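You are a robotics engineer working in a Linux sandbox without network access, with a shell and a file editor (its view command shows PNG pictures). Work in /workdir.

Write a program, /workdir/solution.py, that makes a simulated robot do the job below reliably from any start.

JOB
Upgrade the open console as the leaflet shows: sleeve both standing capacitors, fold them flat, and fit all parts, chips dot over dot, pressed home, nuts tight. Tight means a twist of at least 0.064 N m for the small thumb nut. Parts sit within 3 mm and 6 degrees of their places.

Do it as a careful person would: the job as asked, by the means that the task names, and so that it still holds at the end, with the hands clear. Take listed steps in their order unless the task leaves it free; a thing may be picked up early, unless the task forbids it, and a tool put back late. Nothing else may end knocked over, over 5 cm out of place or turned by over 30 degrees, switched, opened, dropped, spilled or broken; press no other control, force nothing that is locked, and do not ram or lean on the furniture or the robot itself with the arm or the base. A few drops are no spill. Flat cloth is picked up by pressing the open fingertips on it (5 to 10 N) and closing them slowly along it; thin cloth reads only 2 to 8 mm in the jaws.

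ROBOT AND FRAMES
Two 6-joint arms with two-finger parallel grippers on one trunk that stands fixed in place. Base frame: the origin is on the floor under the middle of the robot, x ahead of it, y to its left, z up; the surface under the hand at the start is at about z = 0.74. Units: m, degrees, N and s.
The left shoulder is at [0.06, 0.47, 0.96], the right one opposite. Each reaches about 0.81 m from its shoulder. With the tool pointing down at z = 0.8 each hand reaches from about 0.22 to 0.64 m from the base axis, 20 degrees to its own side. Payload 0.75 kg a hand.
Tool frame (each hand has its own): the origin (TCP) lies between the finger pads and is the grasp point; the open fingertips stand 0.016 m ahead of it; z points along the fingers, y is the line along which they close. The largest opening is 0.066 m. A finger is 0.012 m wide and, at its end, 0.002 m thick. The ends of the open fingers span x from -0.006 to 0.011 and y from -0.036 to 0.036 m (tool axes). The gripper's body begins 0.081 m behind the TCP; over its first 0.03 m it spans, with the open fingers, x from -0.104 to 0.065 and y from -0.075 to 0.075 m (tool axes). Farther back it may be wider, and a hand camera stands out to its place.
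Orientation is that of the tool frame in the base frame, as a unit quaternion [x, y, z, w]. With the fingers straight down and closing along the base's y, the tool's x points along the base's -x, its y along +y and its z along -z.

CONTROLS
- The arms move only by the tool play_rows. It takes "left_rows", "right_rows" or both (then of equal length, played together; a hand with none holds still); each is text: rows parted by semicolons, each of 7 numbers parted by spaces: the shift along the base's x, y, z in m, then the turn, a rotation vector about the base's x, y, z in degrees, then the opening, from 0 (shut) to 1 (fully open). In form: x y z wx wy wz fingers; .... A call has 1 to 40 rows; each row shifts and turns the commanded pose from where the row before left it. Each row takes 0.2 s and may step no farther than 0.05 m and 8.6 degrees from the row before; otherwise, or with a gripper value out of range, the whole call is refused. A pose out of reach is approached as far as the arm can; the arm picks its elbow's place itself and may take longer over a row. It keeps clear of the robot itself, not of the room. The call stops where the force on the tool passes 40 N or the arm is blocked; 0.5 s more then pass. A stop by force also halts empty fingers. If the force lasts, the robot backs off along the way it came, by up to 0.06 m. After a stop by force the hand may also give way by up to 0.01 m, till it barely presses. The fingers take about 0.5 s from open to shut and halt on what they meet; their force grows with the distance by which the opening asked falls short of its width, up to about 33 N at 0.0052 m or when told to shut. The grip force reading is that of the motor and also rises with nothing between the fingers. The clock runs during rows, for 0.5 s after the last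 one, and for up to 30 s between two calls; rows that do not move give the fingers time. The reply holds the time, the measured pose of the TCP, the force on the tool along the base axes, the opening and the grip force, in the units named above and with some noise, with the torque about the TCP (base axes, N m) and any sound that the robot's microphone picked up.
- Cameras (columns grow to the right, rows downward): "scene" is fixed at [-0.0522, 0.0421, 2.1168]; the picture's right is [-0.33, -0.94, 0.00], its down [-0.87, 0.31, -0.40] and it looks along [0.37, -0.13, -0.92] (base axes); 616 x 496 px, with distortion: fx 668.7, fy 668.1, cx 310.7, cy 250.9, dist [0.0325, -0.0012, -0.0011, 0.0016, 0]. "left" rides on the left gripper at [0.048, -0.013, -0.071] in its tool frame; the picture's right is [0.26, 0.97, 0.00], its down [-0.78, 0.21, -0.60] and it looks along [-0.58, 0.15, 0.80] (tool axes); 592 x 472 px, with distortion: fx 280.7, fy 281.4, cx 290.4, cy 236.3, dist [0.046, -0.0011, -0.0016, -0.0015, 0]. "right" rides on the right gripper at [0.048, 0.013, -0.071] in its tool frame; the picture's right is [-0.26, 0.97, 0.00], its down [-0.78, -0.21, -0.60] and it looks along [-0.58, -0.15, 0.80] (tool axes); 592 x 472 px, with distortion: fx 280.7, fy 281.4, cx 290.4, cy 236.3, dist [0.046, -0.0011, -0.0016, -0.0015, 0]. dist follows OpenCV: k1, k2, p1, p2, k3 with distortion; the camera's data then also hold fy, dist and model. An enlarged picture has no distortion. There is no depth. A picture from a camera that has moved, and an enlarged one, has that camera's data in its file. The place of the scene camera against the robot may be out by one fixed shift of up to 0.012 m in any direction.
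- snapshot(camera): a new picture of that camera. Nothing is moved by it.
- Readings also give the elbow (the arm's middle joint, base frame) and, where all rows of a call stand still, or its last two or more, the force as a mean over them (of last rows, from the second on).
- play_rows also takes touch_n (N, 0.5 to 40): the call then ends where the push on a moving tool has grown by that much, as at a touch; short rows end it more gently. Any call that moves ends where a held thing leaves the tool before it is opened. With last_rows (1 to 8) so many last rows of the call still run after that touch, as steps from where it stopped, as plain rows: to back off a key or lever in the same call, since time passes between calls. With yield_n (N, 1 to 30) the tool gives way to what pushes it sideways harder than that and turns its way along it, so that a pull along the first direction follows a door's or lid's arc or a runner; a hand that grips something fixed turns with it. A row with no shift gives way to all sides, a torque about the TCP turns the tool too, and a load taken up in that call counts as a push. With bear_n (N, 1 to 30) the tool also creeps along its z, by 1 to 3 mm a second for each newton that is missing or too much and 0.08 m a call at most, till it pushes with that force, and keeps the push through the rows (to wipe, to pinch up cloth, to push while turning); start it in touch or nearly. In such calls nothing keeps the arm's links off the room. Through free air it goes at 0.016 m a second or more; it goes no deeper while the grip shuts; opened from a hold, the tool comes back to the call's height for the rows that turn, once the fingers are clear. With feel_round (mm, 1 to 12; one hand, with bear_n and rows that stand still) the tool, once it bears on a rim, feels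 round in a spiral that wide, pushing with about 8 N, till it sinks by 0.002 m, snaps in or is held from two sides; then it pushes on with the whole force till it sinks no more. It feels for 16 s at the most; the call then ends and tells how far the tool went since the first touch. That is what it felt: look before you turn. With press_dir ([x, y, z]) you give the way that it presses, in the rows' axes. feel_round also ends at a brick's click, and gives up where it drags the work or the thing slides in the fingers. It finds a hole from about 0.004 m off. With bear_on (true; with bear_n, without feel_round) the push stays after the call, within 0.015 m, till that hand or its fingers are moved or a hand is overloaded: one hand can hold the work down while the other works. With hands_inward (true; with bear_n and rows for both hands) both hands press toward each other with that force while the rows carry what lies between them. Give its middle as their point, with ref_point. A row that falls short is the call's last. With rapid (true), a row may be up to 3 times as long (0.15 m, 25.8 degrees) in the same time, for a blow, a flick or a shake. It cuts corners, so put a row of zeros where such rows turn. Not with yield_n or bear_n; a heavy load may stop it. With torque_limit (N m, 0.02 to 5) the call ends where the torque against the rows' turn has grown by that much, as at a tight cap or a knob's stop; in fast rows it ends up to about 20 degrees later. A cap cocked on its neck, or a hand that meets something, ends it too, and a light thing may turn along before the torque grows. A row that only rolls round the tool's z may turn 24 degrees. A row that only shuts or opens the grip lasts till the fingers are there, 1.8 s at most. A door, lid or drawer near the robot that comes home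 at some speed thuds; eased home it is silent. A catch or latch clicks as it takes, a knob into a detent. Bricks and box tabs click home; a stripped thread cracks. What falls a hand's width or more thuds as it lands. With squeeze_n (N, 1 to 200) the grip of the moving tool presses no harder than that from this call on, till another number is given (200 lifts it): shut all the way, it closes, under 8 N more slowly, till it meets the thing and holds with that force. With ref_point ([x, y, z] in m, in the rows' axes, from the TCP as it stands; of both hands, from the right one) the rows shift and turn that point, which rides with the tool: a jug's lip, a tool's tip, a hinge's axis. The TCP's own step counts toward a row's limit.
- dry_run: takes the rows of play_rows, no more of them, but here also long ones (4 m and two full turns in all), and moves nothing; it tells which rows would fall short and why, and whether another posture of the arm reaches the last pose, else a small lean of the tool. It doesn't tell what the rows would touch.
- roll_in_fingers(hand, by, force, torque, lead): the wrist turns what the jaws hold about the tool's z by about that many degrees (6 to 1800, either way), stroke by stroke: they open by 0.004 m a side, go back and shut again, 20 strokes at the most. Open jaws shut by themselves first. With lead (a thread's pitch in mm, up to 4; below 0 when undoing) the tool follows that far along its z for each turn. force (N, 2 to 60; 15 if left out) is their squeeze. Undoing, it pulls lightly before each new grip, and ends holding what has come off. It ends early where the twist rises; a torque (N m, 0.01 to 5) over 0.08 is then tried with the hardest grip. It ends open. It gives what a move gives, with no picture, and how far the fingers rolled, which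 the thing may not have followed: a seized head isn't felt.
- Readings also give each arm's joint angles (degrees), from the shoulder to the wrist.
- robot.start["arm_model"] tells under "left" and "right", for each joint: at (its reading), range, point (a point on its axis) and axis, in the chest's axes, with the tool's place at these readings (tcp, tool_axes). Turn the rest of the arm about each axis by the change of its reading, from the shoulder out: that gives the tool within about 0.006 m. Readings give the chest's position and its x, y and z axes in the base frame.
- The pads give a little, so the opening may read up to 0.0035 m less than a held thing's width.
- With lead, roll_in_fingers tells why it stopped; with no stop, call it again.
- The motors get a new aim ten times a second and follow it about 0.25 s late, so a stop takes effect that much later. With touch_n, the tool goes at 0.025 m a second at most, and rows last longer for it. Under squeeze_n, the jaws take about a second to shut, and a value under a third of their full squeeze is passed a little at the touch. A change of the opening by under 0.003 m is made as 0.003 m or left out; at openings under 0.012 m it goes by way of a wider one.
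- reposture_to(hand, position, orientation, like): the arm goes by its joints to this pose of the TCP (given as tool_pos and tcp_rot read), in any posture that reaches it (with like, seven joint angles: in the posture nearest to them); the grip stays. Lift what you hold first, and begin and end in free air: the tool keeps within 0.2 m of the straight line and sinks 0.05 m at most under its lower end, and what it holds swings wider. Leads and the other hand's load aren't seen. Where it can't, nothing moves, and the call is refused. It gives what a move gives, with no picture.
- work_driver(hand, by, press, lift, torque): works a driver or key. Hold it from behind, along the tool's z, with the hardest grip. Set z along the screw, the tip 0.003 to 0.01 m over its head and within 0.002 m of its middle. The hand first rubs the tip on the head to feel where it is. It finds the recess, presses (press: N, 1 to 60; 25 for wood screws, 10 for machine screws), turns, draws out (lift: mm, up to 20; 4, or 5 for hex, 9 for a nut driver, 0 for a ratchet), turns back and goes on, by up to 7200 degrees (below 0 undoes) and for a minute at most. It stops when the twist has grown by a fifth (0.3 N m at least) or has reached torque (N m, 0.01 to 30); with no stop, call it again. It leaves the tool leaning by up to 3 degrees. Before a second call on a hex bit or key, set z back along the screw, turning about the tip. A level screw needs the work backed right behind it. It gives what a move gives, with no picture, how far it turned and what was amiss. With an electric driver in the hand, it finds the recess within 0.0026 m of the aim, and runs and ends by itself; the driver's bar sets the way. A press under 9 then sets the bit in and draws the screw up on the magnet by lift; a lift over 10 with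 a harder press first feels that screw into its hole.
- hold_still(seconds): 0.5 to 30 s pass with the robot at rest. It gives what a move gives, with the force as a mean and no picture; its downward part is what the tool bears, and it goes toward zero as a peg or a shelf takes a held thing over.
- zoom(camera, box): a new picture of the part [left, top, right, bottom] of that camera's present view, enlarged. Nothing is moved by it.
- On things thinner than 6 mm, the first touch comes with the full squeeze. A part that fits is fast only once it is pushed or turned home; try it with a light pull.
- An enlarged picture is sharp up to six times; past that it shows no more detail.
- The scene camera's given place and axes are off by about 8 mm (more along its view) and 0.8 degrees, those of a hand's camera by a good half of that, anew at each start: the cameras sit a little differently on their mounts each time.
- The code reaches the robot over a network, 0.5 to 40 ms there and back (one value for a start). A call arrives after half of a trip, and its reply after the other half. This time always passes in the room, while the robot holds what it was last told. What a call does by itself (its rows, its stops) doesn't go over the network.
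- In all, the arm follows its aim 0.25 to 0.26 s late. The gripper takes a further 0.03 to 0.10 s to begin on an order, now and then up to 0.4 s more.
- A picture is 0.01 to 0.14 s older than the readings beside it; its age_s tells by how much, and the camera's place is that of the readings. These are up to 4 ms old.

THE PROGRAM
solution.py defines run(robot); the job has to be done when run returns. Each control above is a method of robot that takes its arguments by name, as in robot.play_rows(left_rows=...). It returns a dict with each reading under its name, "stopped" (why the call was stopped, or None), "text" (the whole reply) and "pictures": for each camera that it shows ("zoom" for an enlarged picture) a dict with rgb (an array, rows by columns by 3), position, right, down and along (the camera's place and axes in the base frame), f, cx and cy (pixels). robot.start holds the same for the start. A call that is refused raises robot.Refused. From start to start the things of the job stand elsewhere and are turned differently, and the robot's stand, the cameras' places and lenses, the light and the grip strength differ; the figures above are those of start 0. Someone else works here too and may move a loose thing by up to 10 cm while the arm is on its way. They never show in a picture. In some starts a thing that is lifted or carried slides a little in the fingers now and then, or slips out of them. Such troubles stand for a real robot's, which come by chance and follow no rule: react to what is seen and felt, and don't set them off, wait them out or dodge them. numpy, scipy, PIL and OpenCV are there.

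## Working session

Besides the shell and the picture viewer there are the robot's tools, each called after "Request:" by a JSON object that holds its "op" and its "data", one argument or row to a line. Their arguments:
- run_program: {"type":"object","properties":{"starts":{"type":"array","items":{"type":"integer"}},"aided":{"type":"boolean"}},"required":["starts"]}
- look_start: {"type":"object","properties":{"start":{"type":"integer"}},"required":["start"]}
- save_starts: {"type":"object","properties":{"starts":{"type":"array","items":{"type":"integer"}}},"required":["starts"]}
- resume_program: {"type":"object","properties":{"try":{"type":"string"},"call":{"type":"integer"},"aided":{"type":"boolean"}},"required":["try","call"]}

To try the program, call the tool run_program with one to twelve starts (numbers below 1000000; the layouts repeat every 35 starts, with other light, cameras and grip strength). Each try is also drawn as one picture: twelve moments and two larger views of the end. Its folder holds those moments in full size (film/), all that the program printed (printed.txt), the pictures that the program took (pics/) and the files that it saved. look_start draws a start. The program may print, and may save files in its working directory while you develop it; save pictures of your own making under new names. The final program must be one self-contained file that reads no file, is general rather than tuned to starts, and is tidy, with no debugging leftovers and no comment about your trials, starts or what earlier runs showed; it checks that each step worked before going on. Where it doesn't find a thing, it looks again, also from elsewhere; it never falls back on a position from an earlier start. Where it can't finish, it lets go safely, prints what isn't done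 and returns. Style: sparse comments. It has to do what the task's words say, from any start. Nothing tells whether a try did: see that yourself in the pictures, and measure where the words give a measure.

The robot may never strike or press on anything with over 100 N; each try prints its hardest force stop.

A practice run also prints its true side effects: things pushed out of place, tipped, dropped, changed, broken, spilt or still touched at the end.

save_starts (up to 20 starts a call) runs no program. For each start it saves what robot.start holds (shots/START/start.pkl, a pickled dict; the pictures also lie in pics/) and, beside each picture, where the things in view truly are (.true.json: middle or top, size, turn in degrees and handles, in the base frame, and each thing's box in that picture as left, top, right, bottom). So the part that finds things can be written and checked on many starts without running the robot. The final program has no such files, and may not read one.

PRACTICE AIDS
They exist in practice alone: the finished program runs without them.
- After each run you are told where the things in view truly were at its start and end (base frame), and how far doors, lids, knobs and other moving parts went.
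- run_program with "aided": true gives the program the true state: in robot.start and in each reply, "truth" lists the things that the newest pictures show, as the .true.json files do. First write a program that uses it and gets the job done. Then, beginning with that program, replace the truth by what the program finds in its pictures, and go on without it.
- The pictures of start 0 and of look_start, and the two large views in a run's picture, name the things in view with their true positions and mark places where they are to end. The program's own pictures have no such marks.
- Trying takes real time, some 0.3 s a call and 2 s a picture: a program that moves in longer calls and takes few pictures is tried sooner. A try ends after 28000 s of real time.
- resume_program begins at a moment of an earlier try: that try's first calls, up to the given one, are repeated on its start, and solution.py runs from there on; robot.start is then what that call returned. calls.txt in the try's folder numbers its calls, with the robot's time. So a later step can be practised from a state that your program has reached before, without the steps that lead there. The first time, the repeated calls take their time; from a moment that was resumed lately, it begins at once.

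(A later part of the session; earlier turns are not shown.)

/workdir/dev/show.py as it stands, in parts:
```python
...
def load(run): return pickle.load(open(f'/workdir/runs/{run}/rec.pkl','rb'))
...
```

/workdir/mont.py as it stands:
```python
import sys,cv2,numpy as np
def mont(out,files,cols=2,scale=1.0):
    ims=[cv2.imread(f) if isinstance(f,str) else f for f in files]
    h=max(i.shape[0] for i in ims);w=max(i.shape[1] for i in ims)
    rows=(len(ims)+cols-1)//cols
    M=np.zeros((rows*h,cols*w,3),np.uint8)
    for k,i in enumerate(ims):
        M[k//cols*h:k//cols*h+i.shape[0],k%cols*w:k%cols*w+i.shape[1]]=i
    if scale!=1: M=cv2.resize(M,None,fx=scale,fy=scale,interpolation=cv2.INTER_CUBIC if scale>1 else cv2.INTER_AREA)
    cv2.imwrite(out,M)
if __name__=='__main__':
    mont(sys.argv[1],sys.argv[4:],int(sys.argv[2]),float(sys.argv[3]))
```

```bash
cd /workdir; cp -r src old/src_014; for s in 10 16 18 4; do echo "== $s"; grep "TROUBLE\|CRASH\|search\|STEP.*False\|no hold\|strips\|stand up\|look round" runs/014_start$s/log.txt | cut -c1-120 | sed 's/ [0-9]*s\]/]/' | head -40 | tr '\n' ';'; echo; done; for s in 9 11 12 17 19 7; do echo "== $s"; grep "TROUBLE\|CRASH\|search\|STEP.*False\|no hold\|strips\|stand up\|look round\|END" runs/014_start$s/log.txt | cut -c1-120 | sed 's/ [0-9]*s\]/]/' | head -40 | tr '\n' ';'; echo; done
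```

```text
== 10
[329] TROUBLE stopped in row 4 (left hand): the force on the tool passed its limit at 40 N (the readings are from a;[878] TROUBLE the graphics chip does not lie as it seemed to;[1026] no hold jack block [ 628.05 -355.06  757.49] 1 0.84;[1029] no hold jack block [ 627.81 -354.78  757.56] 2 0.68;[1029] search jack block 1 32;[1044] no hold jack block [ 628.22 -355.59  758.02] 0 0.8;[1047] no hold jack block [ 627.61 -354.9   757.37] 1 0.87;[1050] no hold jack block [ 628.37 -355.14  758.03] 2 0.7;[1050] search jack block 1 27;[1132] search jack block 2 6;[1151] search jack block 3 14;[1195] search jack block 4 27;[1262] no hold jack block [ 628.36 -354.95  758.01] 0 0.75;[1265] no hold jack block [ 627.92 -355.01  757.54] 1 0.86;[1268] no hold jack block [ 627.96 -355.19  757.42] 2 0.73;[1268] search jack block 4 6;[1286] search jack block 5 32;[1383] TROUBLE no jack block was found;[1383] STEP 13 jack block False;[1383] no hold cartridge guide [ 599.77 -261.67  757.73] 0 0.86;[1434] search jack block 1 32;[1531] search jack block 2 6;[1550] search jack block 3 14;[1594] search jack block 4 27;[1663] no hold jack block [ 627.91 -354.75  757.96] 1 0.83;[1666] no hold jack block [ 627.63 -355.07  757.83] 2 0.77;[1669] search jack block 4 6;[1688] search jack block 5 32;[1788] TROUBLE no jack block was found;[1788] STEP 13 jack block False;
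== 16
[350] TROUBLE the memory chip does not lie as it seemed to;[664] TROUBLE stopped in row 4 (right hand): the held thing left the tool; the commanded pose is now the measured o;[982] no hold cartridge guide [ 570.68 -276.74  757.92] 0 0.74;[985] no hold cartridge guide [ 571.19 -276.18  757.97] 1 0.85;[988] no hold cartridge guide [ 571.47 -276.09  757.73] 2 0.6;[988] search cartridge guide 1 32;[1021] no hold cartridge guide [ 571.77 -276.4   757.72] 0 0.92;[1024] no hold cartridge guide [ 571.74 -276.35  757.97] 1 0.87;[1027] no hold cartridge guide [ 571.45 -276.31  757.6 ] 2 0.84;[1027] search cartridge guide 1 21;[1030] no hold cartridge guide [ 571.05 -276.22  757.88] 0 0.82;[1033] no hold cartridge guide [ 571.4  -276.44  757.98] 1 0.88;[1036] no hold cartridge guide [ 571.5  -276.49  757.91] 2 0.87;[1036] search cartridge guide 1 20;[1099] search cartridge guide 2 6;[1118] search cartridge guide 3 14;[1162] search cartridge guide 4 27;[1227] no hold cartridge guide [ 571.21 -275.94  757.84] 0 0.7;[1230] no hold cartridge guide [ 571.29 -276.37  757.67] 1 0.87;[1233] no hold cartridge guide [ 571.1  -276.45  757.99] 2 0.5;[1233] search cartridge guide 4 6;[1251] search cartridge guide 5 32;[1269] no hold cartridge guide [ 571.59 -276.04  757.96] 0 0.81;[1272] no hold cartridge guide [ 571.12 -276.38  757.81] 1 0.82;[1275] search cartridge guide 5 26;[1293] no hold cartridge guide [ 571.55 -276.24  757.99] 0 0.76;[1296] no hold cartridge guide [ 571.6  -276.38  757.83] 1 0.83;[1299] search cartridge guide 5 20;[1360] TROUBLE no cartridge guide was found;[1360] STEP 14 cartridge guide False;[1363] search cartridge guide 1 32;[1379] no hold cartridge guide [ 570.54 -275.45  757.46] 0 0.7;[1382] no hold cartridge guide [ 571.53 -276.29  757.88] 1 0.84;[1385] search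 cartridge guide 1 27;[1403] no hold cartridge guide [ 571.72 -276.44  758.05] 0 0.72;[1406] no hold cartridge guide [ 571.23 -276.27  757.92] 1 0.81;[1409] no hold cartridge guide [ 571.63 -276.34  758.13] 2 0.81;[1409] search cartridge guide 1 21;[1412] no hold cartridge guide [ 570.26 -276.04  757.61] 0 0.75;[1415] no hold cartridge guide [ 571.4  -276.44  757.9 ] 1 0.82;
== 18
[132] strips [] 14;[246] search sleeve 1 32;[352] search sleeve 2 6;[372] search sleeve 3 14;[417] search sleeve 4 27;[507] search sleeve 5 32;[605] TROUBLE no sleeve was found;[605] STEP 1 sleeve False;[621] TROUBLE the boot chip does not lie as it seemed to;[627] TROUBLE the boot chip does not lie as it seemed to;[986] TROUBLE stopped in row 1 (right hand): the held thing left the tool; the commanded pose is now the measured ;[1013] look round thumb nut [477.67 -40.54 784.81];[1138] search thumb nut 1 32;[1323] TROUBLE stopped in row 5 (left hand): the force on the tool passed its limit at 40 N (the readings are from;[1325] TROUBLE stopped in row 5 (left hand): the held thing left the tool; the commanded pose is now the measured ;[1645] search sleeve 1 32;[1663] TROUBLE the sleeve does not lie as it seemed to;[1666] look round sleeve [ 568.32 -407.95  753.99];[1681] search sleeve 1 27;[1690] search sleeve 1 25;[1772] search sleeve 2 6;[1791] search sleeve 3 14;[1835] search sleeve 4 27;[1922] search sleeve 5 32;[2026] TROUBLE no sleeve was found;[2026] STEP 1 sleeve False;
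== 4
[421] TROUBLE the boot chip lies the other way round;[910] TROUBLE the thumb nut has gone;[921] TROUBLE the thumb nut has gone;[941] TROUBLE the thumb nut has turned in the fingers;[956] TROUBLE the thumb nut does not lie as it seemed to;[985] TROUBLE the thumb nut does not lie as it seemed to;[1011] TROUBLE the thumb nut does not lie as it seemed to;
== 9
[992] END [] cpu 341 s, 269 MB;
== 11
[125] strips [] 13;[965] search jack block 1 32;[1052] END [] cpu 432 s, 366 MB;
== 12
[416] TROUBLE the memory chip does not lie as it seemed to;[611] TROUBLE stopped in row 4 (right hand): the held thing left the tool; the commanded pose is now the measured o;[1032] no hold cartridge guide [ 548.66 -258.8   757.58] 0 0.83;[1088] END [] cpu 379 s, 366 MB;
== 17
[979] TROUBLE the cartridge guide does not lie as it seemed to;[982] look round cartridge guide [ 523.18 -306.31  757.93];[1031] END [] cpu 345 s, 267 MB;
== 19
[315] TROUBLE the memory chip does not lie as it seemed to;[372] TROUBLE the memory chip does not lie as it seemed to;[906] TROUBLE the jack block does not lie as it seemed to;[911] look round jack block [ 325.62 -457.89  753.06];[995] END [] cpu 369 s, 367 MB;
== 7
[235] no hold boot chip [617.97 208.47 747.7 ] 0 0.89;[1072] END [] cpu 362 s, 386 MB;
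```

```bash
cd /workdir; ls runs/014_start10/dbg | awk -F_ '$1>1020 && $1<1055' | tr '\n' ' '; ls runs/014_start16/dbg | awk -F_ '$1>975 && $1<1040' | tr '\n' ' '; python3 mont.py /tmp/m.png 3 0.9 runs/014_start10/dbg/1026_look.jpg runs/014_start10/dbg/1029_look.jpg runs/014_start10/dbg/1044_look.jpg runs/014_start16/dbg/0985_look.jpg runs/014_start16/dbg/0988_look.jpg runs/014_start16/dbg/1021_look.jpg; grep "tray" runs/014_start1[068]/log.txt | cut -c1-200
```

```text
1023_seat.jpg 1026_look.jpg 1029_look.jpg 1032_look.jpg 1035_look.jpg 1038_look.jpg 1041_look.jpg 1044_look.jpg 1047_look.jpg 1050_look.jpg 1053_look.jpg 0985_look.jpg 0988_look.jpg 0991_look.jpg 0994_look.jpg 0997_look.jpg 1000_look.jpg 1003_look.jpg 1006_look.jpg 1009_look.jpg 1012_look.jpg 1015_look.jpg 1018_look.jpg 1021_look.jpg 1024_look.jpg 1027_look.jpg 1030_look.jpg 1033_look.jpg 1036_look.jpg 1039_look.jpg runs/014_start10/log.txt:[126 188s] tray [501.3  -51.16 745.     0.     0.    -0.01] [0. 2. 0. 0. 0. 0.]
runs/014_start16/log.txt:[126 183s] tray [470.85 -67.42 745.     0.     0.    -0.01] [-13.  14.   0.   0.   0.   0.]
runs/014_start18/log.txt:[132 203s] tray [454.22 -47.58 745.     0.     0.     0.  ] [ 1. -1.  0.  0.  0.  0.]
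```

View /tmp/m.png

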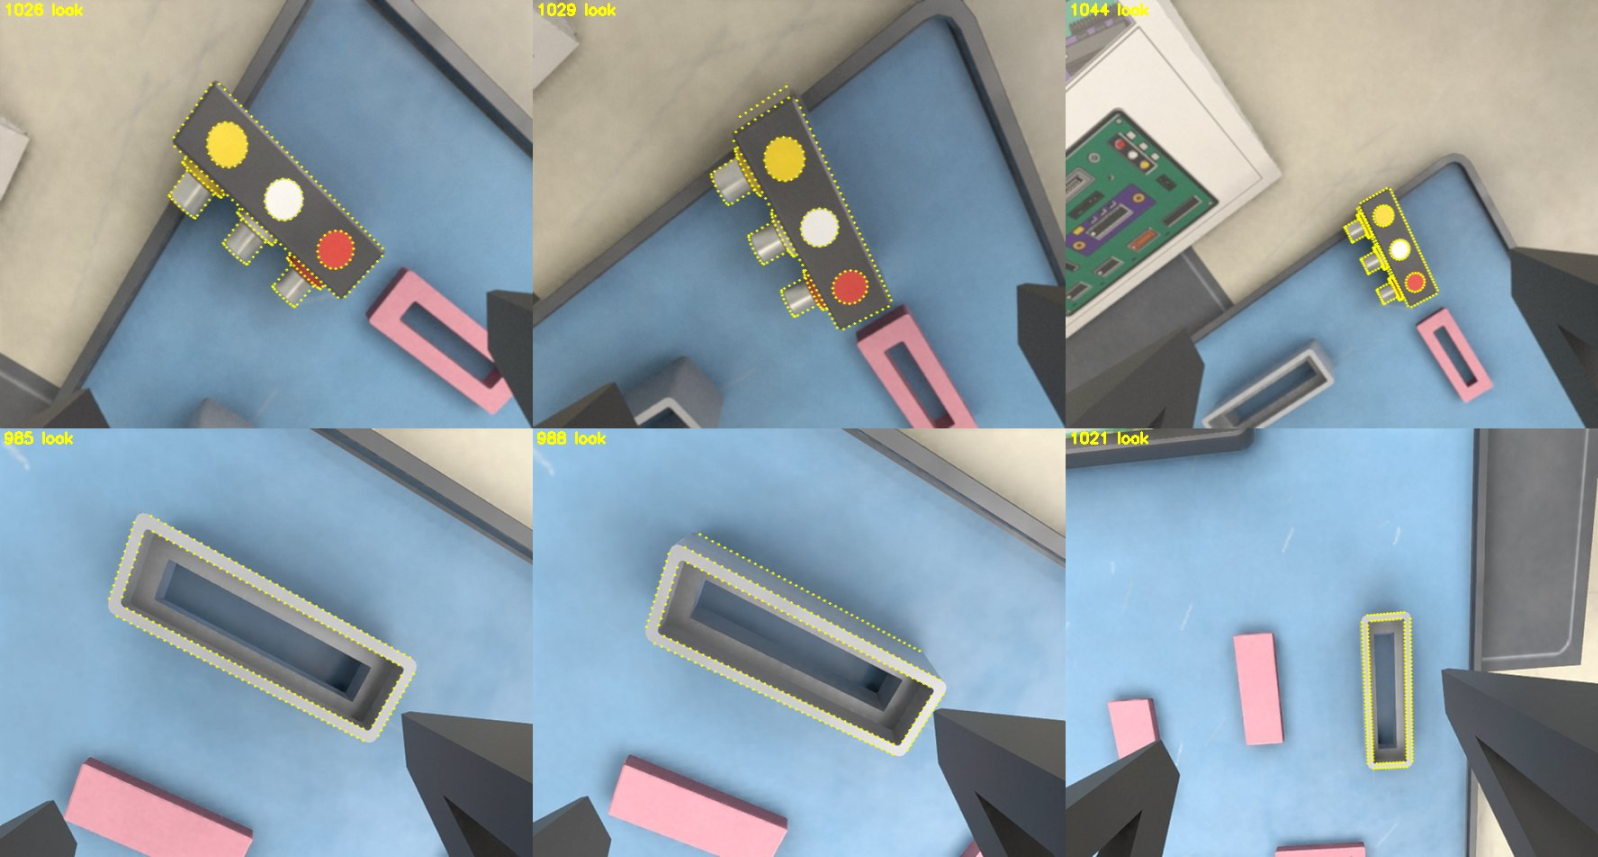

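```bash
cd /workdir; python3 - <<'EOF'
import json
for s in (0,10,16):
    for c in('scene','left','right'):
        for t in json.load(open(f'shots/{s}/pics/000_{c}.true.json'))['things']:
            if any(k in t['name'] for k in('leaf','stand ','tray','mat','lamp','iron','box')): print(s,c,t)
print({t['name'] for t in json.load(open('shots/10/pics/000_scene.true.json'))['things']})
EOF
python3 mont.py /tmp/m.png 2 1.3 shots/10/pics/000_scene.png shots/16/pics/000_scene.png runs/014_start10/dbg/0013_find.jpg runs/014_start10/dbg/0035_find.jpg
```

```text
{'jack block', 'heat sink', 'modulator lid', 'static memory chip', 'boot chip', 'open console', 'graphics chip', 'cartridge guide', 'upgrade card', 'shrink sleeve', 'small thumb nut', 'nylon spacer'}[ WARN:0@0.087] global loadsave.cpp:275 findDecoder imread_('runs/014_start10/dbg/0035_find.jpg'): can't open/read file: check file path/integrity
Traceback (most recent call last):
  File "/workdir/mont.py", line 12, in <module>
    mont(sys.argv[1],sys.argv[4:],int(sys.argv[2]),float(sys.argv[3]))
    ~~~~^^^^^^^^^^^^^^^^^^^^^^^^^^^^^^^^^^^^^^^^^^^^^^^^^^^^^^^^^^^^^^
  File "/workdir/mont.py", line 4, in mont
    h=max(i.shape[0] for i in ims);w=max(i.shape[1] for i in ims)
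  File "/workdir/mont.py", line 4, in <genexpr>
    h=max(i.shape[0] for i in ims);w=max(i.shape[1] for i in ims)
          ^^^^^^^
AttributeError: 'NoneType' object has no attribute 'shape'
```

View /tmp/m.png

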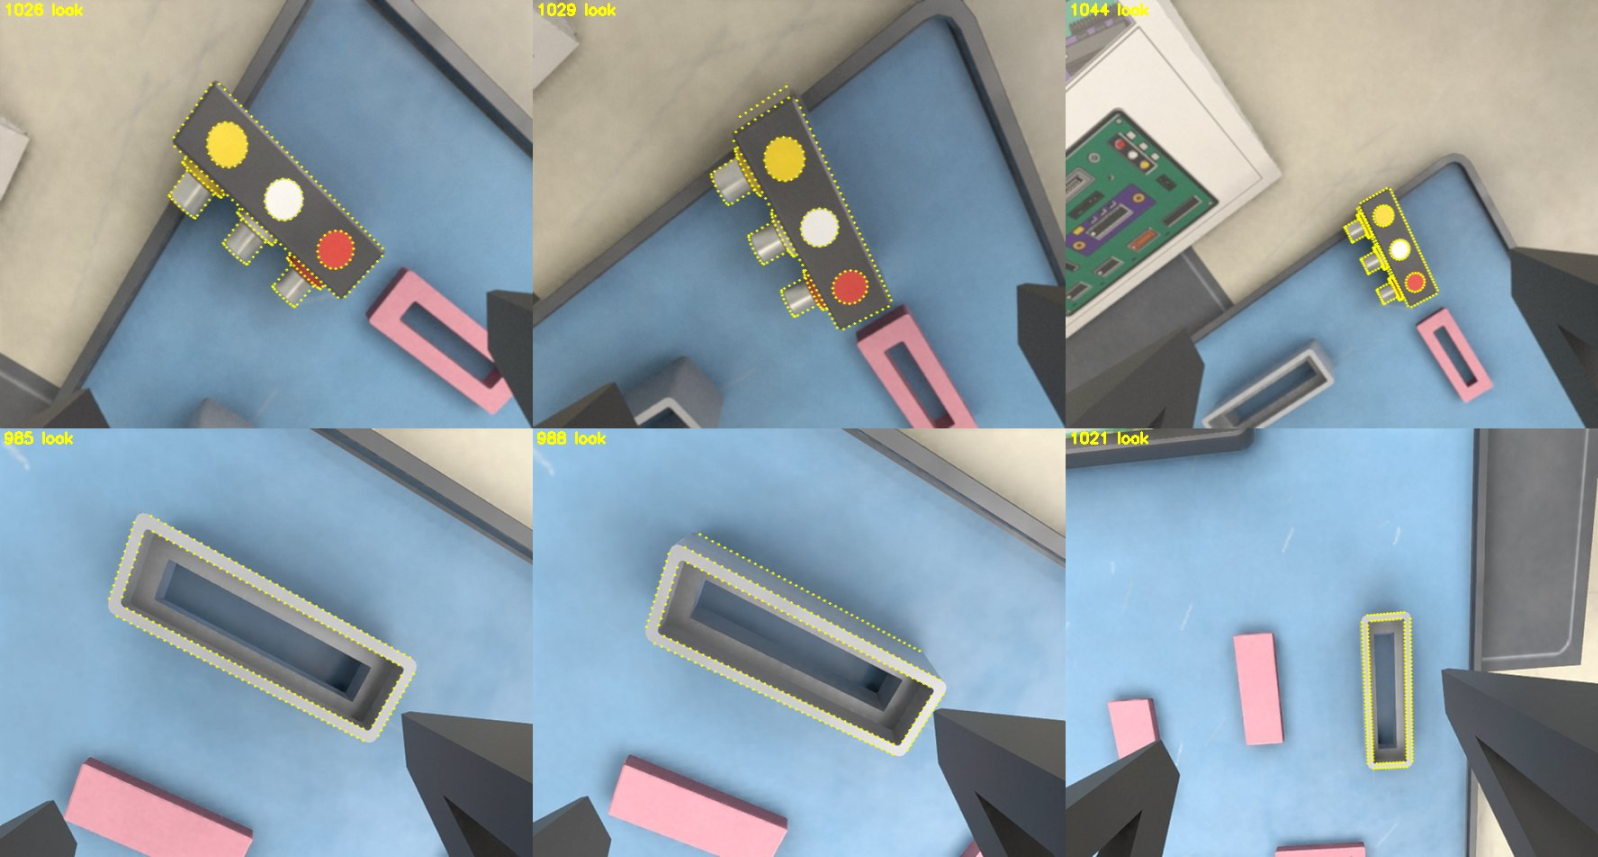

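```bash
cd /workdir; ls; wc -l src/*.py; ls runs | tail -15
```

```text
build.py
dev
mont.py
old
pics
runs
shots
solution.py
src
start0
tmp
    79 src/a_base.py
   364 src/b_shape.py
    39 src/c_hand.py
   229 src/c_models.py
   352 src/d_arm.py
   161 src/e_room.py
   190 src/f_bench.py
   355 src/g_paint.py
   219 src/g_sight.py
   151 src/h_plan.py
   236 src/i_hands.py
   443 src/j_job.py
  2818 total
013_start4
013_start5
013_start6
013_start7
013_start8
014_start10
014_start11
014_start12
014_start16
014_start17
014_start18
014_start19
014_start4
014_start7
014_start9
```

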